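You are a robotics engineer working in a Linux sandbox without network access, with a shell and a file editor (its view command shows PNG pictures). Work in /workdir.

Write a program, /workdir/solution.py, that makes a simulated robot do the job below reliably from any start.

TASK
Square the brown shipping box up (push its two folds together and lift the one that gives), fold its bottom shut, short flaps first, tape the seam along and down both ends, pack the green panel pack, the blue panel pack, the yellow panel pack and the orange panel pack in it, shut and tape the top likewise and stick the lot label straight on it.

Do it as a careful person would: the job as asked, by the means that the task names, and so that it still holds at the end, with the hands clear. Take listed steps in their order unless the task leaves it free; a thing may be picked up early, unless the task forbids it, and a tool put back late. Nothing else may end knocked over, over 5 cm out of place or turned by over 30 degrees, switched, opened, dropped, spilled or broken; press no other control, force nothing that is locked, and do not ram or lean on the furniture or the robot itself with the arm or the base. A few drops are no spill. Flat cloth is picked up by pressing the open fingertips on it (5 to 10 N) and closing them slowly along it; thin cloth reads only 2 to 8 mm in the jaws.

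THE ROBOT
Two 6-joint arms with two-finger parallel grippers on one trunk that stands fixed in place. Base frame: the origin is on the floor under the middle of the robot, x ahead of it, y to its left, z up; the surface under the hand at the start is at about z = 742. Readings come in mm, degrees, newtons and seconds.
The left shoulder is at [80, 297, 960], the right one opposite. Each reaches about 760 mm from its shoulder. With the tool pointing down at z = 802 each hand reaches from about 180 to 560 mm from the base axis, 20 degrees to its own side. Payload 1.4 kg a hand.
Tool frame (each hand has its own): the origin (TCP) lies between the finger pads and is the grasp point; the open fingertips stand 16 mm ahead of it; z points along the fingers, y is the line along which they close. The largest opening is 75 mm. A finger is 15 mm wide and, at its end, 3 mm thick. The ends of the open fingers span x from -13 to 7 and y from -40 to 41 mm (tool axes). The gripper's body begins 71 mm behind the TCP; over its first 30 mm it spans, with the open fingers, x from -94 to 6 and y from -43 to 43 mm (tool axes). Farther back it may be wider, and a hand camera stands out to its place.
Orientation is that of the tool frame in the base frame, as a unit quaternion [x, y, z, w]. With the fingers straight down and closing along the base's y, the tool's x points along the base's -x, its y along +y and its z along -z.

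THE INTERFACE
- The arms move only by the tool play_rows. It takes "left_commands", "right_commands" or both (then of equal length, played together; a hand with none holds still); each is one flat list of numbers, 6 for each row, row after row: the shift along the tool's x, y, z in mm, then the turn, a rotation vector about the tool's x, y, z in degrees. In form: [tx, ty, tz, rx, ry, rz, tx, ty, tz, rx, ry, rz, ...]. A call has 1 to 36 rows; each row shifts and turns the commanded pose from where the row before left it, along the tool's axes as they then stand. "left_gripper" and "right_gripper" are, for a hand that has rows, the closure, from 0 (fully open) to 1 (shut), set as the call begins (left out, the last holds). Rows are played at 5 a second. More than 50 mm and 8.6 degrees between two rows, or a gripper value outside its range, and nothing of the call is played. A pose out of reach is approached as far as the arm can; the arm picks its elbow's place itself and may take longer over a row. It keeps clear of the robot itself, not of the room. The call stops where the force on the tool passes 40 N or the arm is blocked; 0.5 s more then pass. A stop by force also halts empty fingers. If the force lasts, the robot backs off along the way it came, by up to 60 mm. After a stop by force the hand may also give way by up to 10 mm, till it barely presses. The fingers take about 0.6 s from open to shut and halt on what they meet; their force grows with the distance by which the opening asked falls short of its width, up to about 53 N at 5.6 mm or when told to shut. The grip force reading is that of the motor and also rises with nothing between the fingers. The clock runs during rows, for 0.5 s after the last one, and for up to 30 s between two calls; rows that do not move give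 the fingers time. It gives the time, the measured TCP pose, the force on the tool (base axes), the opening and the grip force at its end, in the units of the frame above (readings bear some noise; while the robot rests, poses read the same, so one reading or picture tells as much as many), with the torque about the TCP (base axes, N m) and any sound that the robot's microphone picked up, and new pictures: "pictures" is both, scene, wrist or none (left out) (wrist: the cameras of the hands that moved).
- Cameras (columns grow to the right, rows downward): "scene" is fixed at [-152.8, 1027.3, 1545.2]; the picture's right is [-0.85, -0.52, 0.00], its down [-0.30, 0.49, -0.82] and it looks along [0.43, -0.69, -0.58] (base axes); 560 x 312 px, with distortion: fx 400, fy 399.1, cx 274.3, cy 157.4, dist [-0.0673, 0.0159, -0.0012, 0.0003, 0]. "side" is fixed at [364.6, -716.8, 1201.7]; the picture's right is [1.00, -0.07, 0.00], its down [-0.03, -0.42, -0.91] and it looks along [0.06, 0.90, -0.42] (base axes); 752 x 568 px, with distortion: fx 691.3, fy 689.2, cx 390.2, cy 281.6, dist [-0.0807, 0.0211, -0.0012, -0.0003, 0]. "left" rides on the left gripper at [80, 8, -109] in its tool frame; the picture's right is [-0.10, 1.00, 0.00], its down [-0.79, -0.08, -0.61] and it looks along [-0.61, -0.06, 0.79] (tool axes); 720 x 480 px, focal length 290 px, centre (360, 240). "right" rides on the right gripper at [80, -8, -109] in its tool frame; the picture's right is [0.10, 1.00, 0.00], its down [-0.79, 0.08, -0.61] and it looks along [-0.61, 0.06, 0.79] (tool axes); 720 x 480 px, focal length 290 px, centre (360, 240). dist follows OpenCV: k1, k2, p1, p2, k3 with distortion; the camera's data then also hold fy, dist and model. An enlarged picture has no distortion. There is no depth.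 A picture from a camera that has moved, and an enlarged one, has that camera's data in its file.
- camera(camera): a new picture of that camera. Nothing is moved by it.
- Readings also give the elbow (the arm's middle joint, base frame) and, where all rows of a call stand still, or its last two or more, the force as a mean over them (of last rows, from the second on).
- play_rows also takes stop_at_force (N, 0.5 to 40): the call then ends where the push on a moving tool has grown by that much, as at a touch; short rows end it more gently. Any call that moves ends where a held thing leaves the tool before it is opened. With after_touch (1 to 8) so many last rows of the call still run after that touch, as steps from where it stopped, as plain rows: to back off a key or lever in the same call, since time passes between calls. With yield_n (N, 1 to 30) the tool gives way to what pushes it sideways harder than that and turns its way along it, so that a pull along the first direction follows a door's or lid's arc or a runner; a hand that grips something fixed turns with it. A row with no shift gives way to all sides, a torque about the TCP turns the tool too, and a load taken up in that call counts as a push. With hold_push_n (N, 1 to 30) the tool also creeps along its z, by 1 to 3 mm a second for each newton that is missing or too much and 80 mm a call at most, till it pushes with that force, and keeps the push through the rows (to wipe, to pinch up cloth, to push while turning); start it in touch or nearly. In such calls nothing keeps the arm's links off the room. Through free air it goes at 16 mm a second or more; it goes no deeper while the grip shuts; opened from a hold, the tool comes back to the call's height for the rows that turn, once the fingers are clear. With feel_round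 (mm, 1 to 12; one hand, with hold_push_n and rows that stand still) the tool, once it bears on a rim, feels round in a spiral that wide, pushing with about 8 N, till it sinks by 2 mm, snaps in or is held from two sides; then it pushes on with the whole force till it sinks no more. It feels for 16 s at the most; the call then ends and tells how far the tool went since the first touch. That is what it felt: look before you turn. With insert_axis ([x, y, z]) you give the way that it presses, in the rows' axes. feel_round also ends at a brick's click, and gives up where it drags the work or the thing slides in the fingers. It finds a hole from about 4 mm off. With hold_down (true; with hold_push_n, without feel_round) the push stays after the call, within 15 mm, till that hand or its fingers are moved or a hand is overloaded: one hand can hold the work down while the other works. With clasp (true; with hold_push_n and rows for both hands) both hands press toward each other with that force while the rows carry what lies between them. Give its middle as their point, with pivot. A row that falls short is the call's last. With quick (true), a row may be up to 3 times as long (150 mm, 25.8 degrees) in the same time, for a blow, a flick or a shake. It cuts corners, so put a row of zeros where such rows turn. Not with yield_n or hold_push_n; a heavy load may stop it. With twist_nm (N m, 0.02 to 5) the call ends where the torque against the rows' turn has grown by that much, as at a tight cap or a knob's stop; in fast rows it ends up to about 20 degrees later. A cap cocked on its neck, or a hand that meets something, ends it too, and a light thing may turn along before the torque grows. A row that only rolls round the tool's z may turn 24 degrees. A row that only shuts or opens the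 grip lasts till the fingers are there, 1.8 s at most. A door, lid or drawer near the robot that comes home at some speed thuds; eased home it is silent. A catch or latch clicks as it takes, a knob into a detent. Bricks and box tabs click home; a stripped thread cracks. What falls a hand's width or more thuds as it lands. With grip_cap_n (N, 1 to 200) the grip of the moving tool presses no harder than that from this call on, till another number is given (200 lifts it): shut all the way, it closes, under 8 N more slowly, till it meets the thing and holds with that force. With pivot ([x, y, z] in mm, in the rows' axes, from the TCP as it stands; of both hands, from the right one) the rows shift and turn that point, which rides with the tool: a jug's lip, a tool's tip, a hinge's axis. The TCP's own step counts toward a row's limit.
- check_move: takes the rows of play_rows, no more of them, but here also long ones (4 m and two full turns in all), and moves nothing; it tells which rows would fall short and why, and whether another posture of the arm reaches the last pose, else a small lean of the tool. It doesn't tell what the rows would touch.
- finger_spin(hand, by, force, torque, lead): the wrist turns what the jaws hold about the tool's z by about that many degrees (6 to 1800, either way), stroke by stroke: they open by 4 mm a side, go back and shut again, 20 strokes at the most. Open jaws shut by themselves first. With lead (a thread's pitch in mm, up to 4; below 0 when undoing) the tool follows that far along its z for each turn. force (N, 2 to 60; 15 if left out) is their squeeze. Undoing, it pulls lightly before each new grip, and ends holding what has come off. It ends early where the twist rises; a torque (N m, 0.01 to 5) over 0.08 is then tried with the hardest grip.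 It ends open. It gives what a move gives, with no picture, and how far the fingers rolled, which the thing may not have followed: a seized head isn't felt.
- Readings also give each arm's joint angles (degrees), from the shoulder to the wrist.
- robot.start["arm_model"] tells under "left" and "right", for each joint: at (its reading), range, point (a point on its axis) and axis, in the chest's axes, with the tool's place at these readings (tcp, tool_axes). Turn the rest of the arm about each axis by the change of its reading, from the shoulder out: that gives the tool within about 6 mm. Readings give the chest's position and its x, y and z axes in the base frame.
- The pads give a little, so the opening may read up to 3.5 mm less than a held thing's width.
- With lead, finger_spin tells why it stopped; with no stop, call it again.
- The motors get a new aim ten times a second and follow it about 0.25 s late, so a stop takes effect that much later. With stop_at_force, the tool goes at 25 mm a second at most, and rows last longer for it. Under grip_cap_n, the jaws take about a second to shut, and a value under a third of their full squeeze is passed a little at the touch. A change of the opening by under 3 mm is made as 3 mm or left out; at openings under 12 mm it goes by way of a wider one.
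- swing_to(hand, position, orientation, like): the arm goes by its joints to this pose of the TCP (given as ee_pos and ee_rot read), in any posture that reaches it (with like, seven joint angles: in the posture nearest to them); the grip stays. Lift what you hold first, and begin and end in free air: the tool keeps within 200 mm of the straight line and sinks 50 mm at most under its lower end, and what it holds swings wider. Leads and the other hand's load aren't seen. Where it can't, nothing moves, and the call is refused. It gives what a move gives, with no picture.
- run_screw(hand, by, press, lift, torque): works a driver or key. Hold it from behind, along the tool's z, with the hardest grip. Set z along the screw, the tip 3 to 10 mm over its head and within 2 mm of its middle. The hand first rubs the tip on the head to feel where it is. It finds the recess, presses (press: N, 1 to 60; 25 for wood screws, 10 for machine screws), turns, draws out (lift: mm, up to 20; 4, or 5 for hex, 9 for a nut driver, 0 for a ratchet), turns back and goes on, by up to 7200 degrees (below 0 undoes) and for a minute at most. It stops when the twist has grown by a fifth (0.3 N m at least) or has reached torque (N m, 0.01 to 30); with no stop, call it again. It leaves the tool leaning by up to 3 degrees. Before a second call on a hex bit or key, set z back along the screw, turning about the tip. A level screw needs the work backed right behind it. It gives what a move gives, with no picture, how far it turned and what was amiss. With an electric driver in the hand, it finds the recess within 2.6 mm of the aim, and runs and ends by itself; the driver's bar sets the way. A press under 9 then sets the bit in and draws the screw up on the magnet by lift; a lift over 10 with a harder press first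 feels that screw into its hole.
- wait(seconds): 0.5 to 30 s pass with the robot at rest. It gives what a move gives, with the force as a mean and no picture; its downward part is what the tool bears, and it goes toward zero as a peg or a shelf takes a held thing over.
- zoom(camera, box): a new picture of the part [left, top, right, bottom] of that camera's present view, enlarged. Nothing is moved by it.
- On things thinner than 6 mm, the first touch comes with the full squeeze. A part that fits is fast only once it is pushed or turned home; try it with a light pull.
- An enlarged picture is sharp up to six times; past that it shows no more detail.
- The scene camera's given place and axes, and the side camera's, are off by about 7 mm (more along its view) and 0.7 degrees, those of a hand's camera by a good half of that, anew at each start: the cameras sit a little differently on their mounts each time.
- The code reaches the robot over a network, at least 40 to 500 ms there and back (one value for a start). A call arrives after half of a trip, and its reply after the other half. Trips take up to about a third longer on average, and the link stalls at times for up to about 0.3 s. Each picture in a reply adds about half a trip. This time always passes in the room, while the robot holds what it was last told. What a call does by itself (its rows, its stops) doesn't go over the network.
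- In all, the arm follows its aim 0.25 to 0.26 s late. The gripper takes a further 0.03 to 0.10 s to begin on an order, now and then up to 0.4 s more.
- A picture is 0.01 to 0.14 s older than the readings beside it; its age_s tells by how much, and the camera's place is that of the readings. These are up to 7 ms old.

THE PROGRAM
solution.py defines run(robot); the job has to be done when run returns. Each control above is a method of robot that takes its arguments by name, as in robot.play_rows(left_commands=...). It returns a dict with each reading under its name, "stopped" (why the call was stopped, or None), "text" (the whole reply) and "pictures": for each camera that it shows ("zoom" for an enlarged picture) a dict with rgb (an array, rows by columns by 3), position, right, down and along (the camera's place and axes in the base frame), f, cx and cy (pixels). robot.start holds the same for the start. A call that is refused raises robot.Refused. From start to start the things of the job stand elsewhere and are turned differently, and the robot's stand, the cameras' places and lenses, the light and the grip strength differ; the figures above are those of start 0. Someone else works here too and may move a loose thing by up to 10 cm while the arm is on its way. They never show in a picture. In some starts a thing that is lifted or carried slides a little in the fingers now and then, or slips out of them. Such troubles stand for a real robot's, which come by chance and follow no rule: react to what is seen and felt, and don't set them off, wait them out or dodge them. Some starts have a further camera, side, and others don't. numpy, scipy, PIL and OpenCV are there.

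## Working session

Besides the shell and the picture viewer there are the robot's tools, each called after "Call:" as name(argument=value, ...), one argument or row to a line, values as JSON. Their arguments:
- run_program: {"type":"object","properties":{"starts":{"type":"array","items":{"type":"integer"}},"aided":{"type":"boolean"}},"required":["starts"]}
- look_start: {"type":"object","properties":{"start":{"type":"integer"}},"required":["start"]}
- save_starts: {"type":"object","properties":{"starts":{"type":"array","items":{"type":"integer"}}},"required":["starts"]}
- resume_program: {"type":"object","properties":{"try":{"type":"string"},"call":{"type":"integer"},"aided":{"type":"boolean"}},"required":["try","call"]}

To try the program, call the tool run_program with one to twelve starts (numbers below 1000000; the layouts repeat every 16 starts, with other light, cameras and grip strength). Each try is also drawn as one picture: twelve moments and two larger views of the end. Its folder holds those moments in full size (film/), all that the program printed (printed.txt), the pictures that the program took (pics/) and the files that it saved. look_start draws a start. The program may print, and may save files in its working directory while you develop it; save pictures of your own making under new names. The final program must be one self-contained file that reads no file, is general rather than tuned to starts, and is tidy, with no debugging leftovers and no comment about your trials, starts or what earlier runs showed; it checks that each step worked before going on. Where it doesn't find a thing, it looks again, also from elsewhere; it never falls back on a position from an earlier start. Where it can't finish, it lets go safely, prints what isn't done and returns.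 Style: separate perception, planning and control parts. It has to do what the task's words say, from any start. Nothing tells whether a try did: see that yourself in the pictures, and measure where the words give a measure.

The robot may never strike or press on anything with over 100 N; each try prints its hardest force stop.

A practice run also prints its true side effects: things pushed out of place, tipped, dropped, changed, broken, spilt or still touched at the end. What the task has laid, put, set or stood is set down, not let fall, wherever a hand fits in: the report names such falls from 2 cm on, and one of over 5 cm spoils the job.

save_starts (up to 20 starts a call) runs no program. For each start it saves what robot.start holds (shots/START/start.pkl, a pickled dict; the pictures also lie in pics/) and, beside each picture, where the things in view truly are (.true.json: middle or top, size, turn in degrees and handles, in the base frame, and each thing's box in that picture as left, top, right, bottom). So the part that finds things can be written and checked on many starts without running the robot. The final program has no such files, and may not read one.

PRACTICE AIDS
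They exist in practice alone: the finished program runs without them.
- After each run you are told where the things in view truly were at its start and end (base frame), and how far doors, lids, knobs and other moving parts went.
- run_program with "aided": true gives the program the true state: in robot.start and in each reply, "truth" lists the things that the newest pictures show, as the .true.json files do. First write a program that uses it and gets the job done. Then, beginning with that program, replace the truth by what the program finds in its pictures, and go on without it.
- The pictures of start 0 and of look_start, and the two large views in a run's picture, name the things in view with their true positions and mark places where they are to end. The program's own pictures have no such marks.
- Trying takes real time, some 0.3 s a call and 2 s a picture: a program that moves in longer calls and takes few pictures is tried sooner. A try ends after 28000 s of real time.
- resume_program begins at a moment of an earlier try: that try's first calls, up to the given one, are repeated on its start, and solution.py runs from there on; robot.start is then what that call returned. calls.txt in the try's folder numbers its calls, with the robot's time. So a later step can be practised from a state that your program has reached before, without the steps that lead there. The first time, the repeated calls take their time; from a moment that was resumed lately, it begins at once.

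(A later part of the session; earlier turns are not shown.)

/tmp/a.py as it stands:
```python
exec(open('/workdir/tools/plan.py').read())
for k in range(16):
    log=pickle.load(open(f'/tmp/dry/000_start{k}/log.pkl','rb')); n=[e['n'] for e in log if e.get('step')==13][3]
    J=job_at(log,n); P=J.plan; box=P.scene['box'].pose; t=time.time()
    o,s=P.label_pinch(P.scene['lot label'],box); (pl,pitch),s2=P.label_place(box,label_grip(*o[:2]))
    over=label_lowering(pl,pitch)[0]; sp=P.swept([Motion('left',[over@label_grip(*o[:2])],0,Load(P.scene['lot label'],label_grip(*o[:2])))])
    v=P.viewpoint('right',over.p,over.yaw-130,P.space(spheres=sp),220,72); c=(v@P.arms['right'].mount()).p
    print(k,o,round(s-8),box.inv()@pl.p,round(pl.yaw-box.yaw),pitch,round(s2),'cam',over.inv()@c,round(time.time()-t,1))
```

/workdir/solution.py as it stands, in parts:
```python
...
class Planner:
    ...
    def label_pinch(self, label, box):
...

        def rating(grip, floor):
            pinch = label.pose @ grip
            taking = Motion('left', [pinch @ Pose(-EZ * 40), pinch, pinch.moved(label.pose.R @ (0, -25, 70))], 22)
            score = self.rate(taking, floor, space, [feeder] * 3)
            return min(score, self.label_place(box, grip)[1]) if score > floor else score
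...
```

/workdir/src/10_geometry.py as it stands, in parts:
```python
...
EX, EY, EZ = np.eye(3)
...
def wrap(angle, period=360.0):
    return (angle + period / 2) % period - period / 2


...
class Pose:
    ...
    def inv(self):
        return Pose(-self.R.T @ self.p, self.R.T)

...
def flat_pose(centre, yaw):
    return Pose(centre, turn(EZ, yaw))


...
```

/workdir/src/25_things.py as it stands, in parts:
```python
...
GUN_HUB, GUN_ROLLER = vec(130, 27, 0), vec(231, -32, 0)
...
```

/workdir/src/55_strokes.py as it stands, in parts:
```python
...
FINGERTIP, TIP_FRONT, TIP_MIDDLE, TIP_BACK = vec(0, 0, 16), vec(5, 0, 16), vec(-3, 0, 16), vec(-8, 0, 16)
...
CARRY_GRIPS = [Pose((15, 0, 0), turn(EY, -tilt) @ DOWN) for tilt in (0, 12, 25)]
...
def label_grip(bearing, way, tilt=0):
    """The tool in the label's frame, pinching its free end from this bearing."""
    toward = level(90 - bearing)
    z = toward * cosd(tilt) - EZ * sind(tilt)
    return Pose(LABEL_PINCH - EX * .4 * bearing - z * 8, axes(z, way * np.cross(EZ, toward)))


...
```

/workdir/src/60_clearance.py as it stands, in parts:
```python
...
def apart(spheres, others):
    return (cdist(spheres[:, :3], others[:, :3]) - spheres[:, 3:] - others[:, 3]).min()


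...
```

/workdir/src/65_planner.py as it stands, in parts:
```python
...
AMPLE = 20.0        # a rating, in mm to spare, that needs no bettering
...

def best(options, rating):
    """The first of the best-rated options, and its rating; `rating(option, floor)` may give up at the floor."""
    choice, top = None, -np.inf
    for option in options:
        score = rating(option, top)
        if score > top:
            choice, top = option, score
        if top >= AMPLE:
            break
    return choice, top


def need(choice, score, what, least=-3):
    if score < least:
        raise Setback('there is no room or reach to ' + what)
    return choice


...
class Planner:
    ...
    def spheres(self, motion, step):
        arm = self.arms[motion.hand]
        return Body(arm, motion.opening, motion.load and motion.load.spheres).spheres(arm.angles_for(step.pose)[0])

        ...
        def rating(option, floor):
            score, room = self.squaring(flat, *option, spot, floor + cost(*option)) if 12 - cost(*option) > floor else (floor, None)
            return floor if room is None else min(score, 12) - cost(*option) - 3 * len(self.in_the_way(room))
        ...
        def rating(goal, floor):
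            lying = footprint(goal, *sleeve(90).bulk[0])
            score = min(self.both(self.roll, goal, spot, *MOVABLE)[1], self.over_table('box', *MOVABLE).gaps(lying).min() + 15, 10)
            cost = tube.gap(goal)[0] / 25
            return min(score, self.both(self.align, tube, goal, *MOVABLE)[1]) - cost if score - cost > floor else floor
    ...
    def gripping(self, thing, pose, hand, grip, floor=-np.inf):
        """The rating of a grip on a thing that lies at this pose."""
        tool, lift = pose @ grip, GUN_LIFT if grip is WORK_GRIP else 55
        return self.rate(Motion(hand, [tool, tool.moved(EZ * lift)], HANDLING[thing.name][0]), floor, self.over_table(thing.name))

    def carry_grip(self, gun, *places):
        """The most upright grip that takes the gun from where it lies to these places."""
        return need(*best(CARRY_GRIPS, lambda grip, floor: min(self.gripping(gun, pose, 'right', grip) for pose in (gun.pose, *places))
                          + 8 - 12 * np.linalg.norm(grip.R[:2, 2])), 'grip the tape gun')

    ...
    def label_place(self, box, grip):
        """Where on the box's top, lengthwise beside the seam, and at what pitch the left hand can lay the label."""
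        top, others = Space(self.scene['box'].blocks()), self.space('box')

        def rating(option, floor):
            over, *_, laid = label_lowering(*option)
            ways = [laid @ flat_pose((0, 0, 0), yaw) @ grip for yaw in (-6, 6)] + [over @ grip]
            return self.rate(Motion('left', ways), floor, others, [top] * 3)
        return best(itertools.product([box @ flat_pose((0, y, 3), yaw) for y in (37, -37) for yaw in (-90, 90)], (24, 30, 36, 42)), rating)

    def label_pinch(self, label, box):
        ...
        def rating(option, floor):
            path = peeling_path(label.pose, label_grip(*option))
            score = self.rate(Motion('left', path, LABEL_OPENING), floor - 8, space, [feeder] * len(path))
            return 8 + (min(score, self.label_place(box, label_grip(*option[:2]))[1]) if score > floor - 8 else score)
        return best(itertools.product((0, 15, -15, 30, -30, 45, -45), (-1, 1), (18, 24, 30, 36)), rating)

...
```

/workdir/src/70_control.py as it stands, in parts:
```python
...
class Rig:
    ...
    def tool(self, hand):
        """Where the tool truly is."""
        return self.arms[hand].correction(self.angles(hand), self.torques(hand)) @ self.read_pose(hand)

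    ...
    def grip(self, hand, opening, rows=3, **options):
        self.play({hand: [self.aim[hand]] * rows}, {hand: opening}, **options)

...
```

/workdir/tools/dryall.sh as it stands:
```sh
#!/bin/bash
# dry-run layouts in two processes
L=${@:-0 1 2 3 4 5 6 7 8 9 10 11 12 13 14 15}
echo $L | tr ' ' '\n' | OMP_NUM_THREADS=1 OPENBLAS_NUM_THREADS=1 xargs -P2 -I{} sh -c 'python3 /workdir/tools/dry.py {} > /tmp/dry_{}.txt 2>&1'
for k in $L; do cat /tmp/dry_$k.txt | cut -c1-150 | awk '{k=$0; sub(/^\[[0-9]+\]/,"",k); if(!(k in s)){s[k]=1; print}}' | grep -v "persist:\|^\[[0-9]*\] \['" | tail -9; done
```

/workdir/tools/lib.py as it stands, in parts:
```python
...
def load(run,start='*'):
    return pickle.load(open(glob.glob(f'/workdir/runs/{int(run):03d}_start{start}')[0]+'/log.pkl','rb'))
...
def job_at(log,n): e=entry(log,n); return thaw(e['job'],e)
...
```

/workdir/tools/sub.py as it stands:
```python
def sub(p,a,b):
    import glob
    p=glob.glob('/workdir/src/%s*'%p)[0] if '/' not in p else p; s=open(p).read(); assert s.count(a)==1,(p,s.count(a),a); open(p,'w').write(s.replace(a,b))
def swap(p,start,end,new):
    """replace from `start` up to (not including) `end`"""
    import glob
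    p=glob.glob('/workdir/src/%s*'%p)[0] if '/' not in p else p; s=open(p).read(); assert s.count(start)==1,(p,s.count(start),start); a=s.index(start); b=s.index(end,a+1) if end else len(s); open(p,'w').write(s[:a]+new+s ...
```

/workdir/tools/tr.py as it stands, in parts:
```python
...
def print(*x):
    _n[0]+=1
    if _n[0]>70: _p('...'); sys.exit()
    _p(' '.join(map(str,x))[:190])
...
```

```bash
cd /workdir && python3 - <<'E'
exec(open('tools/sub.py').read())
sub('65','''def best(options, rating):
    """The first of the best-rated options, and its rating; `rating(option, floor)` may give up at the floor."""''','''def best(options, rating, enough=AMPLE):
    """The first option that rates well enough, else the best, and its rating; `rating(option, floor)` may give up at the floor."""''')
sub('65',"if top >= AMPLE:","if top >= enough:")
sub('65',"""(24, 30, 36, 42)), rating)""","""(24, 30, 36, 42)), rating, 11)""")
sub('65',"""floor - 8, space, [feeder] * len(path))
            return 8 + (min(score, self.label_place(box, label_grip(*option[:2]))[1]) if score > floor - 8 else score)
        return best(itertools.product((0, 15, -15, 30, -30, 45, -45), (-1, 1), (18, 24, 30, 36)), rating)""","""floor, space, [feeder] * len(path))
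            return min(score, self.label_place(box, label_grip(*option[:2]))[1]) if score > floor else score
        options = itertools.product((0, 15, -15, 30, -30, 45, -45), (-1, 1), (18, 24, 30, 36))
        return best(sorted(options, key=lambda option: abs(option[0]) + 8 * option[1] + 2 * option[2]), rating, 11)""")
sub('65',"""                          + 8 - 12 * np.linalg.norm(grip.R[:2, 2])), 'grip the tape gun')""","""                          , 12), 'grip the tape gun', -8)""")
sub('65',"""        return need(*best(CARRY_GRIPS, lambda grip, floor: min(self.gripping(gun, pose, 'right', grip) for pose in (gun.pose, *places))
                          , 12), 'grip the tape gun', -8)""","""        def rating(grip, floor):
            return min(self.gripping(gun, pose, 'right', grip, floor) for pose in (gun.pose, *places))
        return need(*best(CARRY_GRIPS, rating, 10), 'grip the tape gun', -8)""")
E
sed -i 's/round(s-8)/round(s)/' /tmp/a.py; python3 /tmp/a.py | cut -c1-60; ./build.py 72_78@13
```

```text
0 (30, -1, 18) 14 [ 0. 37.  3.] -90 30 14 cam [ 43.7 -59.5 2
1 (0, -1, 24) 15 [ 0. 37.  3.] -90 30 15 cam [ 43.7 -59.5 20
2 (30, -1, 18) 12 [ 0. 37.  3.] -90 30 13 cam [ 43.7 -59.5 2
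3 (-15, 1, 30) 17 [  0. -37.   3.] -90 42 17 cam [ 87.1 -38.
4 (30, -1, 18) 13 [ 0. 37.  3.] -90 30 13 cam [ 43.7 -59.5 2
5 (0, 1, 24) 14 [ 0. 37.  3.] -90 36 18 cam [ 87.1 -18.  201
6 (0, -1, 24) 12 [ 0. 37.  3.] -90 30 15 cam [ 43.7 -59.5 20
7 (15, -1, 36) 12 [-0. 37.  3.] -90 30 12 cam [ 43.7 -59.5 2
8 (0, 1, 18) 16 [ 0. 37.  3.] -90 36 18 cam [117.3 -47.1 180
9 (0, -1, 18) 15 [ 0. 37.  3.] -90 30 15 cam [ 43.7 -59.5 20
10 (0, -1, 24) 14 [ 0. 37.  3.] -90 30 15 cam [ 66.4 -28.6 2
11 (30, -1, 18) 14 [ 0. 37.  3.] -90 30 14 cam [ 43.7 -59.5 
12 (0, -1, 18) 15 [ 0. 37.  3.] -90 30 15 cam [ 43.7 -59.5 2
13 (-15, 1, 24) 17 [  0. -37.   3.] -90 42 17 cam [ 87.1 -38
14 (0, -1, 30) 15 [ 0. 37.  3.] -90 30 15 cam [ 66.4 -28.6 2
15 (30, -1, 36) 13 [ 0. 37.  3.] -90 30 13 cam [ 43.7 -59.5 
resume 072_start78 call 508 step 13
```

```bash
cd /workdir && ./build.py; tools/dryall.sh 3 15
```

```text
== layout 3
[403] reached step 15 t 1026.3
   cpu 30
== layout 15
[424] reached step 15 t 1044.6
   cpu 23
```

Call:
run_program(
  starts=[80,94,67,69,72,79],
  aided=true,
)

```text
start 80: the program ran to its end; ended at 1264 s after 631 calls; force stops 0; side effects: none; picture: runs/073_start80/film.png
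truly, at the start (base frame, mm): brown shipping box middle [430.0, 105.0, 744.0], turned -94.0 degrees; green panel pack middle [298.0, 418.0, 760.0], turned -43.0 degrees; brown shipping box inside top [385.0, 108.0, 820.0], turned -94.0 degrees; blue panel pack middle [335.0, 299.0, 760.0], turned 27.0 degrees; yellow panel pack middle [322.0, -218.0, 761.0], turned -16.0 degrees; orange panel pack middle [494.0, -202.0, 760.0], turned 10.0 degrees; lot label middle [397.0, 425.0, 815.0], turned -84.0 degrees; brown shipping box back bottom flap middle [330.0, -38.0, 753.0], turned to 0.0 degrees (shut 90.0, open 0.0); brown shipping box right bottom flap middle [331.0, -73.0, 746.0], turned to -0.0 degrees (shut 90.0, open 0.0); brown shipping box back wall middle [418.0, -45.0, 753.0], turned to 178.0 degrees (shut 90.0, open 0.0); brown shipping box right wall middle [415.0, -80.0, 746.0], turned to 2.0 degrees (shut 90.0, open 0.0); brown shipping box front bottom flap middle [341.0, 112.0, 744.0], turned to 0.0 degrees (shut 90.0, open 0.0); label feeder middle [434.0, 429.0, 777.0], turned -84.0 degrees; brown shipping box left bottom flap middle [348.0, 147.0, 750.0], turned to 0.0 degrees (shut 90.0, open 0.0); brown shipping box left wall middle [433.0, 140.0, 750.0], turned to 2.0 degrees (shut 90.0, open 0.0); brown shipping box back top flap middle [507.0, -52.0, 753.0], turned to 0.0 degrees (shut 90.0, open 0.0)
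truly, at the end (base frame, mm): brown shipping box middle [474.0, 61.0, 794.0], turned -49.0 degrees; green panel pack middle [438.0, 34.0, 768.0], turned 131.0 degrees; brown shipping box inside top [416.0, 10.0, 750.0], turned -49.0 degrees; blue panel pack middle [392.0, -6.0, 768.0], turned -50.0 degrees; yellow panel pack middle [432.0, 37.0, 808.0], turned 131.0 degrees; orange panel pack middle [384.0, 0.0, 808.0], turned 132.0 degrees; lot label middle [446.0, 34.0, 847.0], turned -138.0 degrees; label feeder middle [434.0, 429.0, 777.0], turned -84.0 degrees; red tape gun middle [448.0, -330.0, 769.0], turned 6.0 degrees; brown shipping box left wall middle [344.0, 92.0, 794.0], turned to 87.4 degrees (shut 90.0, open 0.0); brown shipping box left top flap middle [371.0, 64.0, 841.0], turned to 90.0 degrees (shut 90.0, open 0.0); brown shipping box back wall middle [363.0, -45.0, 794.0], turned to 92.6 degrees (shut 90.0, open 0.0); brown shipping box back top flap middle [391.0, -20.0, 845.0], turned to 90.3 degrees (shut 90.0, open 0.0); brown shipping box front top flap middle [445.0, 36.0, 845.0], turned to 90.3 degrees (shut 90.0, open 0.0); brown shipping box left bottom flap middle [371.0, 64.0, 747.0], turned to 89.7 degrees (shut 90.0, open 0.0); brown shipping box right wall middle [492.0, -76.0, 794.0], turned to 87.4 degrees (shut 90.0, open 0.0)
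truly, parts that move: brown shipping box back bottom flap turns from 90 (shut) to 0 (open) degrees: 0 at the start, 0 to 90.3 on the way, 90 at the end; brown shipping box right bottom flap turns from 90 (shut) to 0 (open) degrees: -0 at the start, -0 to 166.8 on the way, 89.7 at the end; brown shipping box back wall turns from 90 (shut) to 0 (open) degrees: 178 at the start, 45 to 178 on the way, 92.6 at the end; brown shipping box right wall turns from 90 (shut) to 0 (open) degrees: 2 at the start, 2 to 135 on the way, 87.4 at the end; brown shipping box front bottom flap turns from 90 (shut) to 0 (open) degrees: 0 at the start, 0 to 90.4 on the way, 90 at the end; brown shipping box left bottom flap turns from 90 (shut) to 0 (open) degrees: 0 at the start, 0 to 170.2 on the way, 89.7 at the end; brown shipping box left wall turns from 90 (shut) to 0 (open) degrees: 2 at the start, 2 to 135 on the way, 87.4 at the end; brown shipping box back top flap turns from 90 (shut) to 0 (open) degrees: 0 at the start, -1.4 to 90.4 on the way, 90.3 at the end
[307] Trying again: a move was out of reach.
[460] Trying again: a move was out of reach.
[507] Trying again: a move was out of reach.
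[631] reached step 15 t 1264.0

start 94: the program ran to its end; ended at 1565 s after 672 calls; force stops 0; side effects: lot gun is still touched; picture: runs/073_start94/film.png
truly, at the start (base frame, mm): brown shipping box middle [438.0, -23.0, 744.0], turned -88.0 degrees; green panel pack middle [441.0, 373.0, 760.0], turned -5.0 degrees; brown shipping box inside top [393.0, -24.0, 820.0], turned -88.0 degrees; blue panel pack middle [459.0, 195.0, 760.0], turned 31.0 degrees; yellow panel pack middle [414.0, -341.0, 760.0], turned -29.0 degrees; orange panel pack middle [530.0, -349.0, 760.0], turned -29.0 degrees; lot label middle [544.0, 323.0, 815.0], turned -84.0 degrees; brown shipping box back bottom flap middle [354.0, -175.0, 753.0], turned to 0.0 degrees (shut 90.0, open 0.0); brown shipping box front bottom flap middle [349.0, -25.0, 744.0], turned to 0.0 degrees (shut 90.0, open 0.0); brown shipping box left bottom flap middle [352.0, 10.0, 750.0], turned to 0.0 degrees (shut 90.0, open 0.0); brown shipping box right bottom flap middle [359.0, -210.0, 746.0], turned to -0.0 degrees (shut 90.0, open 0.0); brown shipping box back wall middle [443.0, -172.0, 753.0], turned to 178.0 degrees (shut 90.0, open 0.0); brown shipping box left wall middle [437.0, 12.0, 750.0], turned to 2.0 degrees (shut 90.0, open 0.0); brown shipping box right wall middle [444.0, -208.0, 746.0], turned to 2.0 degrees (shut 90.0, open 0.0); brown shipping box back top flap middle [532.0, -170.0, 753.0], turned to 0.0 degrees (shut 90.0, open 0.0); brown shipping box front top flap middle [527.0, -20.0, 744.0], turned to 0.0 degrees (shut 90.0, open 0.0)
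truly, at the end (base frame, mm): brown shipping box middle [420.0, 102.0, 794.0], turned -46.0 degrees; green panel pack middle [385.0, 73.0, 767.0], turned -45.0 degrees; brown shipping box inside top [364.0, 49.0, 750.0], turned -46.0 degrees; blue panel pack middle [341.0, 31.0, 768.0], turned -47.0 degrees; yellow panel pack middle [380.0, 78.0, 808.0], turned 134.0 degrees; orange panel pack middle [334.0, 32.0, 808.0], turned 133.0 degrees; lot label middle [544.0, 323.0, 815.0], turned -84.0 degrees; red tape gun middle [421.0, -576.0, 913.0], turned -115.0 degrees; brown shipping box left top flap middle [317.0, 101.0, 841.0], turned to 89.9 degrees (shut 90.0, open 0.0); brown shipping box front top flap middle [392.0, 75.0, 845.0], turned to 90.3 degrees (shut 90.0, open 0.0); brown shipping box back top flap middle [341.0, 17.0, 845.0], turned to 90.0 degrees (shut 90.0, open 0.0); brown shipping box left wall middle [289.0, 127.0, 794.0], turned to 87.5 degrees (shut 90.0, open 0.0); brown shipping box right top flap middle [416.0, -8.0, 839.0], turned to 93.0 degrees (shut 90.0, open 0.0); brown shipping box back wall middle [313.0, -9.0, 794.0], turned to 92.5 degrees (shut 90.0, open 0.0); brown shipping box left bottom flap middle [317.0, 101.0, 747.0], turned to 89.7 degrees (shut 90.0, open 0.0); brown shipping box front bottom flap middle [392.0, 75.0, 744.0], turned to 90.0 degrees (shut 90.0, open 0.0)
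truly, parts that move: brown shipping box back bottom flap turns from 90 (shut) to 0 (open) degrees: 0 at the start, 0 to 90.5 on the way, 90 at the end; brown shipping box front bottom flap turns from 90 (shut) to 0 (open) degrees: 0 at the start, 0 to 90.4 on the way, 90 at the end; brown shipping box left bottom flap turns from 90 (shut) to 0 (open) degrees: 0 at the start, 0 to 170.1 on the way, 89.7 at the end; brown shipping box right bottom flap turns from 90 (shut) to 0 (open) degrees: -0 at the start, -0 to 169.7 on the way, 90.2 at the end; brown shipping box back wall turns from 90 (shut) to 0 (open) degrees: 178 at the start, 45 to 178 on the way, 92.5 at the end; brown shipping box left wall turns from 90 (shut) to 0 (open) degrees: 2 at the start, 2 to 135 on the way, 87.5 at the end; brown shipping box right wall turns from 90 (shut) to 0 (open) degrees: 2 at the start, 2 to 135 on the way, 87.5 at the end; brown shipping box back top flap turns from 90 (shut) to 0 (open) degrees: 0 at the start, -1.1 to 90.4 on the way, 90 at the end
[222] Trying again: something holds the right arm back.
[337] Trying again: a move was stopped in row 7 (left hand): the held thing left the tool.
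[588] Trying again: the tape does not run all along the seam and down both ends.
[618] Trying again: there is no room or reach to hold the box for taping.
[645] Trying again: there is no room or reach to hold the box for taping.
[672] EXC step 11 Setback('there is no room or reach to hold the box for taping')
[672] ['persist:1782', 'tape:2242', 'lay_tape:2252', 'w:2418', 'need:1314']

start 67: the program ran to its end; ended at 1002 s after 419 calls; force stops 0; side effects: none; picture: runs/073_start67/film.png
truly, at the start (base frame, mm): brown shipping box middle [343.0, -61.0, 744.0], turned -76.0 degrees; green panel pack middle [283.0, 133.0, 760.0], turned -1.0 degrees; brown shipping box inside top [299.0, -72.0, 820.0], turned -76.0 degrees; blue panel pack middle [208.0, 236.0, 760.0], turned -90.0 degrees; yellow panel pack middle [233.0, -403.0, 761.0], turned -106.0 degrees; orange panel pack middle [482.0, -419.0, 760.0], turned -102.0 degrees; lot label middle [395.0, 248.0, 815.0], turned -85.0 degrees; brown shipping box back wall middle [379.0, -207.0, 753.0], turned to 178.0 degrees (shut 90.0, open 0.0); brown shipping box right wall middle [388.0, -241.0, 746.0], turned to 2.0 degrees (shut 90.0, open 0.0); brown shipping box back bottom flap middle [293.0, -228.0, 753.0], turned to 0.0 degrees (shut 90.0, open 0.0); brown shipping box right bottom flap middle [305.0, -261.0, 746.0], turned to -0.0 degrees (shut 90.0, open 0.0); brown shipping box left wall middle [334.0, -27.0, 750.0], turned to 2.0 degrees (shut 90.0, open 0.0); brown shipping box back top flap middle [465.0, -185.0, 753.0], turned to 0.0 degrees (shut 90.0, open 0.0); brown shipping box right top flap middle [470.0, -220.0, 746.0], turned to -0.0 degrees (shut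 90.0, open 0.0); brown shipping box left bottom flap middle [252.0, -48.0, 750.0], turned to 0.0 degrees (shut 90.0, open 0.0); brown shipping box front bottom flap middle [256.0, -83.0, 744.0], turned to 0.0 degrees (shut 90.0, open 0.0)
truly, at the end (base frame, mm): brown shipping box middle [470.0, -56.0, 794.0], turned -96.0 degrees; green panel pack middle [421.0, -46.0, 768.0], turned -95.0 degrees; brown shipping box inside top [393.0, -48.0, 750.0], turned -96.0 degrees; blue panel pack middle [208.0, 236.0, 760.0], turned -90.0 degrees; yellow panel pack middle [233.0, -403.0, 761.0], turned -106.0 degrees; orange panel pack middle [482.0, -419.0, 760.0], turned -102.0 degrees; lot label middle [395.0, 248.0, 815.0], turned -85.0 degrees; label feeder middle [433.0, 251.0, 777.0], turned -85.0 degrees; brown shipping box left top flap middle [405.0, 61.0, 879.0], turned to -0.9 degrees (shut 90.0, open 0.0); brown shipping box right top flap middle [381.0, -162.0, 879.0], turned to -0.0 degrees (shut 90.0, open 0.0); brown shipping box left wall middle [405.0, 60.0, 794.0], turned to 87.4 degrees (shut 90.0, open 0.0); brown shipping box back top flap middle [317.0, -46.0, 883.0], turned to 0.5 degrees (shut 90.0, open 0.0); brown shipping box left bottom flap middle [403.0, 22.0, 748.0], turned to 90.0 degrees (shut 90.0, open 0.0); brown shipping box back wall middle [316.0, -46.0, 794.0], turned to 92.6 degrees (shut 90.0, open 0.0); brown shipping box right wall middle [381.0, -162.0, 794.0], turned to 87.4 degrees (shut 90.0, open 0.0); red tape gun middle [303.0, -568.0, 769.0], turned 1.0 degrees
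truly, parts that move: brown shipping box back wall turns from 90 (shut) to 0 (open) degrees: 178 at the start, 45 to 178 on the way, 92.6 at the end; brown shipping box right wall turns from 90 (shut) to 0 (open) degrees: 2 at the start, 2 to 135 on the way, 87.4 at the end; brown shipping box back bottom flap turns from 90 (shut) to 0 (open) degrees: 0 at the start, 0 to 90.4 on the way, 90.3 at the end; brown shipping box right bottom flap turns from 90 (shut) to 0 (open) degrees: -0 at the start, -0 to 170 on the way, 90.5 at the end; brown shipping box left wall turns from 90 (shut) to 0 (open) degrees: 2 at the start, 2 to 135 on the way, 87.4 at the end; brown shipping box back top flap turns from 90 (shut) to 0 (open) degrees: 0 at the start, -0.4 to 8.9 on the way, 0.5 at the end; brown shipping box right top flap turns from 90 (shut) to 0 (open) degrees: -0 at the start, -0 to -0 on the way, -0 at the end; brown shipping box left bottom flap turns from 90 (shut) to 0 (open) degrees: 0 at the start, 0 to 170.3 on the way, 90 at the end
[209] Trying again: the tape does not run all along the seam and down both ends.
[275] Trying again: the tape does not run all along the seam and down both ends.
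[407] Trying again: a move was out of reach.
[413] Trying again: a move was out of reach.
[416] Trying again: a move was out of reach.
[419] EXC step 7 Setback('a move was out of reach')
[419] ['take:1896', 'go:1811', 'travel:1742', 'sweep:1723', 'play:1653']

start 69: the program ran to its end; ended at 1123 s after 583 calls; force stops 0; side effects: none; picture: runs/073_start69/film.png
truly, at the start (base frame, mm): brown shipping box middle [485.0, 28.0, 744.0], turned -90.0 degrees; green panel pack middle [349.0, 305.0, 760.0], turned 62.0 degrees; brown shipping box inside top [441.0, 28.0, 820.0], turned -90.0 degrees; blue panel pack middle [552.0, 241.0, 760.0], turned -32.0 degrees; yellow panel pack middle [434.0, -283.0, 761.0], turned 116.0 degrees; orange panel pack middle [535.0, -287.0, 760.0], turned 172.0 degrees; lot label middle [458.0, 355.0, 815.0], turned -66.0 degrees; brown shipping box back bottom flap middle [397.0, -122.0, 753.0], turned to 0.0 degrees (shut 90.0, open 0.0); brown shipping box right bottom flap middle [401.0, -157.0, 746.0], turned to -0.0 degrees (shut 90.0, open 0.0); label feeder middle [493.0, 371.0, 777.0], turned -66.0 degrees; brown shipping box front bottom flap middle [397.0, 28.0, 744.0], turned to 0.0 degrees (shut 90.0, open 0.0); brown shipping box left bottom flap middle [400.0, 63.0, 750.0], turned to 0.0 degrees (shut 90.0, open 0.0); brown shipping box back wall middle [486.0, -122.0, 753.0], turned to 178.0 degrees (shut 90.0, open 0.0); brown shipping box right wall middle [486.0, -157.0, 746.0], turned to 2.0 degrees (shut 90.0, open 0.0); brown shipping box left wall middle [485.0, 63.0, 750.0], turned to 2.0 degrees (shut 90.0, open 0.0); brown shipping box back top flap middle [575.0, -121.0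, 753.0], turned to 0.0 degrees (shut 90.0, open 0.0)
truly, at the end (base frame, mm): brown shipping box middle [467.0, 37.0, 794.0], turned -50.0 degrees; green panel pack middle [429.0, 9.0, 768.0], turned 130.0 degrees; brown shipping box inside top [409.0, -13.0, 750.0], turned -50.0 degrees; blue panel pack middle [385.0, -31.0, 768.0], turned -50.0 degrees; yellow panel pack middle [426.0, 19.0, 808.0], turned 131.0 degrees; orange panel pack middle [377.0, -24.0, 808.0], turned -50.0 degrees; lot label middle [436.0, 7.0, 847.0], turned -140.0 degrees; label feeder middle [493.0, 371.0, 777.0], turned -66.0 degrees; brown shipping box left wall middle [339.0, 70.0, 794.0], turned to 87.4 degrees (shut 90.0, open 0.0); brown shipping box left top flap middle [364.0, 42.0, 841.0], turned to 90.0 degrees (shut 90.0, open 0.0); brown shipping box back wall middle [354.0, -68.0, 794.0], turned to 92.6 degrees (shut 90.0, open 0.0); brown shipping box back top flap middle [383.0, -43.0, 845.0], turned to 90.2 degrees (shut 90.0, open 0.0); brown shipping box right top flap middle [457.0, -73.0, 840.0], turned to 92.2 degrees (shut 90.0, open 0.0); red tape gun middle [548.0, -427.0, 769.0], turned 11.0 degrees; brown shipping box right wall middle [483.0, -101.0, 794.0], turned to 87.4 degrees (shut 90.0, open 0.0); brown shipping box left bottom flap middle [364.0, 42.0, 747.0], turned to 89.7 degrees (shut 90.0, open 0.0)
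truly, parts that move: brown shipping box back bottom flap turns from 90 (shut) to 0 (open) degrees: 0 at the start, 0 to 90.4 on the way, 90 at the end; brown shipping box right bottom flap turns from 90 (shut) to 0 (open) degrees: -0 at the start, -0 to 170.1 on the way, 89.7 at the end; brown shipping box front bottom flap turns from 90 (shut) to 0 (open) degrees: 0 at the start, 0 to 90.4 on the way, 90 at the end; brown shipping box left bottom flap turns from 90 (shut) to 0 (open) degrees: 0 at the start, 0 to 169.8 on the way, 89.7 at the end; brown shipping box back wall turns from 90 (shut) to 0 (open) degrees: 178 at the start, 45 to 178 on the way, 92.6 at the end; brown shipping box right wall turns from 90 (shut) to 0 (open) degrees: 2 at the start, 2 to 135 on the way, 87.4 at the end; brown shipping box left wall turns from 90 (shut) to 0 (open) degrees: 2 at the start, 2 to 135 on the way, 87.4 at the end; brown shipping box back top flap turns from 90 (shut) to 0 (open) degrees: 0 at the start, -1.7 to 90.4 on the way, 90.2 at the end
[370] Trying again: a move was stopped in row 10 (right hand): the held thing left the tool.
[583] reached step 15 t 1123.0

start 72: the program ran to its end; ended at 1134 s after 513 calls; force stops 0; side effects: none; picture: runs/073_start72/film.png
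truly, at the start (base frame, mm): brown shipping box middle [437.0, -46.0, 744.0], turned -99.0 degrees; green panel pack middle [256.0, 231.0, 760.0], turned 21.0 degrees; brown shipping box inside top [393.0, -39.0, 820.0], turned -99.0 degrees; blue panel pack middle [530.0, 169.0, 760.0], turned -93.0 degrees; yellow panel pack middle [273.0, -317.0, 761.0], turned 0.0 degrees; orange panel pack middle [404.0, -339.0, 760.0], turned 6.0 degrees; lot label middle [460.0, 295.0, 815.0], turned -57.0 degrees; brown shipping box back bottom flap middle [325.0, -179.0, 753.0], turned to 0.0 degrees (shut 90.0, open 0.0); brown shipping box right bottom flap middle [324.0, -215.0, 746.0], turned to -0.0 degrees (shut 90.0, open 0.0); brown shipping box back wall middle [413.0, -194.0, 753.0], turned to 178.0 degrees (shut 90.0, open 0.0); brown shipping box front bottom flap middle [349.0, -31.0, 744.0], turned to 0.0 degrees (shut 90.0, open 0.0); brown shipping box left bottom flap middle [359.0, 3.0, 750.0], turned to 0.0 degrees (shut 90.0, open 0.0); brown shipping box left wall middle [443.0, -11.0, 750.0], turned to 2.0 degrees (shut 90.0, open 0.0); brown shipping box back top flap middle [501.0, -208.0, 753.0], turned to 0.0 degrees (shut 90.0, open 0.0); brown shipping box right top flap middle [491.0, -242.0, 746.0], turned to -0.0 degrees (shut 90.0, open 0.0); brown shipping box front top flap middle [525.0, -60.0, 744.0], turned to 0.0 degrees (shut 90.0, open 0.0)
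truly, at the end (base frame, mm): brown shipping box middle [331.0, 222.0, 793.0], turned -22.0 degrees; green panel pack middle [311.0, 182.0, 767.0], turned -21.0 degrees; brown shipping box inside top [303.0, 150.0, 750.0], turned -22.0 degrees; blue panel pack middle [291.0, 125.0, 768.0], turned 157.0 degrees; yellow panel pack middle [306.0, 185.0, 807.0], turned 159.0 degrees; orange panel pack middle [284.0, 128.0, 808.0], turned 158.0 degrees; lot label middle [460.0, 295.0, 815.0], turned -57.0 degrees; brown shipping box left wall middle [202.0, 190.0, 794.0], turned to 87.4 degrees (shut 90.0, open 0.0); brown shipping box left top flap middle [238.0, 179.0, 842.0], turned to 88.5 degrees (shut 90.0, open 0.0); brown shipping box left bottom flap middle [238.0, 177.0, 747.0], turned to 89.7 degrees (shut 90.0, open 0.0); brown shipping box front top flap middle [322.0, 200.0, 872.0], turned to 41.8 degrees (shut 90.0, open 0.0); brown shipping box back top flap middle [291.0, 103.0, 873.0], turned to 45.0 degrees (shut 90.0, open 0.0); brown shipping box front bottom flap middle [317.0, 186.0, 743.0], turned to 90.0 degrees (shut 90.0, open 0.0); brown shipping box back bottom flap middle [295.0, 112.0, 744.0], turned to 90.0 degrees (shut 90.0, open 0.0); brown shipping box back wall middle [281.0, 77.0, 795.0], turned to 92.6 degrees (shut 90.0, open 0.0); brown shipping box right top flap middle [374.0, 122.0, 839.0], turned to 92.8 degrees (shut 90.0, open 0.0)
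truly, parts that move: brown shipping box back bottom flap turns from 90 (shut) to 0 (open) degrees: 0 at the start, 0 to 90.4 on the way, 90 at the end; brown shipping box right bottom flap turns from 90 (shut) to 0 (open) degrees: -0 at the start, -0 to 169.8 on the way, 89.7 at the end; brown shipping box back wall turns from 90 (shut) to 0 (open) degrees: 178 at the start, 45 to 178 on the way, 92.6 at the end; brown shipping box front bottom flap turns from 90 (shut) to 0 (open) degrees: 0 at the start, 0 to 90.4 on the way, 90 at the end; brown shipping box left bottom flap turns from 90 (shut) to 0 (open) degrees: 0 at the start, 0 to 169.9 on the way, 89.7 at the end; brown shipping box left wall turns from 90 (shut) to 0 (open) degrees: 2 at the start, 2 to 135 on the way, 87.4 at the end; brown shipping box back top flap turns from 90 (shut) to 0 (open) degrees: 0 at the start, -0.6 to 90.4 on the way, 45 at the end; brown shipping box right top flap turns from 90 (shut) to 0 (open) degrees: -0 at the start, -0 to 169.6 on the way, 92.8 at the end
[488] Trying again: the tape does not run all along the seam and down both ends.
[495] Trying again: a move was out of reach.
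[504] Trying again: a move was out of reach.
[513] EXC step 11 Setback('a move was out of reach')
[513] ['perform:1819', 'go:1811', 'travel:1742', 'sweep:1723', 'play:1653']

start 79: the program ran to its end; ended at 1094 s after 577 calls; force stops 0; side effects: lot gun is still touched; picture: runs/073_start79/film.png
truly, at the start (base frame, mm): brown shipping box middle [482.0, 4.0, 744.0], turned -103.0 degrees; green panel pack middle [311.0, 184.0, 761.0], turned -165.0 degrees; brown shipping box inside top [438.0, 14.0, 820.0], turned -103.0 degrees; blue panel pack middle [280.0, 266.0, 760.0], turned 12.0 degrees; yellow panel pack middle [301.0, -319.0, 760.0], turned -15.0 degrees; orange panel pack middle [608.0, -293.0, 760.0], turned 13.0 degrees; lot label middle [380.0, 371.0, 815.0], turned -75.0 degrees; brown shipping box left bottom flap middle [407.0, 57.0, 750.0], turned to 0.0 degrees (shut 90.0, open 0.0); brown shipping box front bottom flap middle [395.0, 24.0, 744.0], turned to 0.0 degrees (shut 90.0, open 0.0); label feeder middle [417.0, 381.0, 777.0], turned -75.0 degrees; brown shipping box left wall middle [490.0, 38.0, 750.0], turned to 2.0 degrees (shut 90.0, open 0.0); brown shipping box back bottom flap middle [361.0, -122.0, 753.0], turned to 0.0 degrees (shut 90.0, open 0.0); brown shipping box right bottom flap middle [357.0, -157.0, 746.0], turned to -0.0 degrees (shut 90.0, open 0.0); brown shipping box back wall middle [447.0, -142.0, 753.0], turned to 178.0 degrees (shut 90.0, open 0.0); brown shipping box left top flap middle [572.0, 18.0, 750.0], turned to 0.0 degrees (shut 90.0, open 0.0); brown shipping box right wall middle [439.0, -177.0, 746.0], turned to 2.0 degrees (shut 90.0, open 0.0)
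truly, at the end (base frame, mm): brown shipping box middle [419.0, 102.0, 794.0], turned -48.0 degrees; green panel pack middle [382.0, 74.0, 768.0], turned 131.0 degrees; brown shipping box inside top [363.0, 50.0, 750.0], turned -48.0 degrees; blue panel pack middle [340.0, 30.0, 767.0], turned -47.0 degrees; yellow panel pack middle [380.0, 81.0, 808.0], turned 133.0 degrees; orange panel pack middle [333.0, 38.0, 808.0], turned 132.0 degrees; lot label middle [380.0, 371.0, 815.0], turned -75.0 degrees; red tape gun middle [400.0, -425.0, 915.0], turned 43.0 degrees; brown shipping box left top flap middle [316.0, 103.0, 841.0], turned to 90.0 degrees (shut 90.0, open 0.0); brown shipping box front top flap middle [391.0, 76.0, 845.0], turned to 90.3 degrees (shut 90.0, open 0.0); brown shipping box back top flap middle [339.0, 19.0, 845.0], turned to 90.3 degrees (shut 90.0, open 0.0); brown shipping box left wall middle [289.0, 130.0, 794.0], turned to 87.5 degrees (shut 90.0, open 0.0); brown shipping box left bottom flap middle [316.0, 103.0, 747.0], turned to 89.7 degrees (shut 90.0, open 0.0); brown shipping box back wall middle [310.0, -6.0, 794.0], turned to 92.5 degrees (shut 90.0, open 0.0); brown shipping box front bottom flap middle [391.0, 76.0, 744.0], turned to 90.0 degrees (shut 90.0, open 0.0); brown shipping box back bottom flap middle [339.0, 19.0, 744.0], turned to 90.0 degrees (shut 90.0, open 0.0)
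truly, parts that move: brown shipping box left bottom flap turns from 90 (shut) to 0 (open) degrees: 0 at the start, 0 to 169.3 on the way, 89.7 at the end; brown shipping box front bottom flap turns from 90 (shut) to 0 (open) degrees: 0 at the start, 0 to 90.4 on the way, 90 at the end; brown shipping box left wall turns from 90 (shut) to 0 (open) degrees: 2 at the start, 2 to 135 on the way, 87.5 at the end; brown shipping box back bottom flap turns from 90 (shut) to 0 (open) degrees: 0 at the start, 0 to 90.4 on the way, 90 at the end; brown shipping box right bottom flap turns from 90 (shut) to 0 (open) degrees: -0 at the start, -0 to 170 on the way, 89.7 at the end; brown shipping box back wall turns from 90 (shut) to 0 (open) degrees: 178 at the start, 45 to 178 on the way, 92.5 at the end; brown shipping box left top flap turns from 90 (shut) to 0 (open) degrees: 0 at the start, -1.6 to 98.3 on the way, 90 at the end; brown shipping box right wall turns from 90 (shut) to 0 (open) degrees: 2 at the start, 2 to 135 on the way, 87.5 at the end
[97] Trying again: the box has moved.
[106] Trying again: the box has moved.
[494] Trying again: the tape does not run all along the seam and down both ends.
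[523] Trying again: there is no room or reach to hold the box for taping.
[550] Trying again: there is no room or reach to hold the box for taping.
[577] EXC step 11 Setback('there is no room or reach to hold the box for taping')
[577] ['persist:1782', 'tape:2242', 'lay_tape:2252', 'w:2418', 'need:1314']
```

```bash
cd /workdir; cat > tools/tp.py <<'E'
exec(open('/workdir/tools/lib.py').read())
def true_box(T):
    b=T['box']; mid=(np.array(b['centre'])+T['box back wall']['centre'])/2
    return flat_pose(mid+EZ*50.5,wrap(b['yaw']+60,180)-60)
# tp.py RUN START [from to]: taping trace
L=load(sys.argv[1],sys.argv[2]); lo,hi=map(int,(sys.argv[3:5] or (0,9999)))
for e in L[:-1]:
    if 'lay_tape' in e['where'] and lo<=e['n']<=hi and e['what']=='play_rows':
        j=job_at(L,e['n']); g=j.rig; T=e['truth']; B=true_box(T); S=j.scene['box'].pose; end='bottom' if e['step']==4 else 'top'; d=S.inv()@B.p
        o='%d %-7s box %.0f,%.0f,%.0f y%.0f t%.0f F%.0f/%.0f'%(e['n'],e['where'][-1][:7],*d,wrap(B.yaw-S.yaw),T['box']['tilt'],T[f'box front {end} flap']['now'],T[f'box back {end} flap']['now'])
        if 'right_commands' in e['args'] and g.loads['right']:
            gun=g.tool('right')@g.loads['right'].grip.inv(); G=B.inv()@gun
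            o+=' R %.0f,%.0f,%.0f sw%.0f skew%.0f/%.0f F%.0f,%.0f,%.0f'%(*G@GUN_ROLLER,np.degrees(np.arctan2(-G.R[0,0],-G.R[2,0])),np.degrees(G.R[0,2]),np.degrees(G.R[2,2]),*(-np.array(e['right_force'])@B.R))
        if 'left_commands' in e['args']: o+=' L %.0f,%.0f,%.0f F%.0f,%.0f,%.0f lean%.0f'%(*B.inv()@(g.tool('left')@FINGERTIP),*(-np.array(e['left_force'])@B.R),np.degrees(np.arccos(-g.tool('left').R[2,2])))
        print(o,'gap%.0f'%apart(g.spheres('left'),g.spheres('right')),str(e.get('heard') or '')[:30],*[s[:40] for s in e['say'] if s.startswith(('overs','need','load'))])
E
python3 tools/tp.py 73 79 400 495; echo; python3 tools/tp.py 73 72 400 495
```

```text
459 travel  box -1,2,0 y0 t90 F49/53 L -58,-2,87 F-2,-0,-0 lean30 gap314 
460 lay_tap box -1,2,0 y0 t90 F90/90 L -72,-3,6 F3,-0,-14 lean27 gap302 
461 grip    box -1,2,0 y0 t90 F90/90 L -71,-4,6 F2,-1,-13 lean28 gap313 
462 travel  box -1,2,0 y0 t90 F90/90 R 188,26,123 sw-4 skew3/-16 F-1,0,4 gap203 
463 travel  box -1,2,0 y0 t90 F90/90 R 151,-1,-42 sw10 skew0/-0 F0,-0,4 gap207 
464 look    box -1,2,0 y0 t90 F90/90 R 152,-1,-42 sw10 skew-0/-0 F-0,1,3 gap207 
466 roll_on box -1,2,0 y0 t90 F90/90 R 125,-2,-46 sw10 skew0/-0 F-5,-0,5 gap179 rip overshoot right 1.45
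467 roll_on box -1,2,0 y0 t90 F90/90 R 126,-4,-16 sw10 skew-0/0 F-0,1,5 gap174 snap, rip
468 roll_on box -1,2,0 y0 t90 F90/90 R 127,-23,-19 sw7 skew-4/5 F-2,2,4 gap172 rip, rip overshoot right 32.97
469 roll_on box -1,2,0 y0 t90 F90/90 R 122,-26,-39 sw-4 skew-10/5 F-8,-1,4 gap116 
470 lay_tap box -56,2,0 y-8 t90 F90/90 L -4,-3,31 F1,-1,1 lean30 gap92 
471 travel  box -57,2,0 y-8 t90 F90/90 L 7,55,32 F1,1,-1 lean54 gap127 
472 lay_tap box -57,2,0 y-8 t90 F90/90 L 5,54,7 F-2,1,-14 lean54 gap123 
473 lay_tap box -61,-2,0 y-17 t90 F90/90 R 101,-51,1 sw-55 skew0/10 F-11,-1,-0 gap56 snap
474 lay_tap box -61,-2,0 y-17 t90 F90/90 R -34,-6,21 sw-37 skew16/-1 F-1,1,2 gap16 rip
475 roll_on box -61,-2,0 y-17 t90 F90/90 R -9,-12,20 sw-56 skew10/-1 F1,0,-2 gap24 rip, rip overshoot right 51.34
476 roll_on box -61,-2,0 y-17 t90 F90/90 R -74,14,25 sw-35 skew16/-10 F-1,-0,-3 gap7 rip, rip
477 lay_tap box -61,-2,0 y-17 t90 F90/90 L 1,61,28 F-0,-1,0 lean54 gap16 
478 travel  box -78,-5,0 y-17 t90 F90/90 L -337,35,162 F1,-2,-2 lean0 gap119 
479 lay_tap box -78,-5,0 y-17 t90 F90/90 R -67,-13,50 sw-35 skew16/-1 F-0,1,6 gap105 snap, rip

430 travel  box 1,-0,0 y1 t90 F50/53 L -61,0,88 F-1,-0,-0 lean31 gap333 
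431 lay_tap box 1,-0,0 y1 t90 F90/90 L -73,1,6 F3,-0,-14 lean27 gap341 
432 grip    box 1,-0,0 y1 t90 F90/90 L -71,-0,6 F1,1,-13 lean28 gap354 
433 travel  box 1,-0,0 y1 t90 F90/90 R 153,2,-42 sw10 skew-1/-1 F-2,-1,6 gap209 
434 look    box 1,-0,0 y1 t90 F90/90 R 153,2,-42 sw10 skew-1/-1 F-0,-0,4 gap209 
436 roll_on box 1,-0,0 y1 t90 F90/90 R 122,1,-44 sw10 skew0/-0 F-5,1,3 gap177 rip overshoot right 2.26
437 roll_on box 1,-0,0 y1 t90 F90/90 R 123,-1,-13 sw10 skew-0/-0 F-1,-1,5 gap171 snap, rip
438 roll_on box 1,-0,0 y1 t90 F90/90 R 124,-19,-20 sw7 skew-4/5 F-3,1,3 gap172  overshoot right 33.41
439 roll_on box 1,-0,0 y1 t90 F90/90 R 120,-23,-35 sw-4 skew-10/5 F-8,-1,3 gap118 
440 lay_tap box -25,-2,0 y-4 t90 F69/68 L -44,-1,31 F-0,-1,-2 lean29 gap109 rip
441 travel  box -37,-1,0 y-7 t90 F53/53 L -13,56,34 F0,-1,-1 lean55 gap129 
442 lay_tap box -47,-10,0 y-3 t90 F53/53 L -41,72,-48 F-0,-2,-1 lean42 gap136 
443 lay_tap box -79,-15,0 y-11 t90 F73/51 R 75,-28,-8 sw-48 skew-1/8 F-9,0,1 gap56 snap
444 lay_tap box -79,-15,0 y-10 t90 F68/51 R 50,-10,19 sw-48 skew0/3 F-7,-0,5 gap45 
445 roll_on box -87,-9,0 y-5 t90 F75/45 R 44,-21,17 sw-61 skew-6/2 F-3,-1,-0 gap61  overshoot right 80.29
446 roll_on box -87,-9,0 y-5 t90 F85/45 R 52,-17,-12 sw-49 skew-8/1 F-13,-2,2 gap50 
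447 lay_tap box -87,-9,0 y-4 t90 F85/45 L 37,69,25 F-1,-1,0 lean54 gap43 
448 travel  box -149,-15,0 y-4 t90 F85/45 L -249,130,158 F-1,-0,1 lean0 gap150 
449 lay_tap box -186,41,0 y26 t89 F44/39 R 26,-67,50 sw-35 skew-27/0 F1,2,5 gap110 
```

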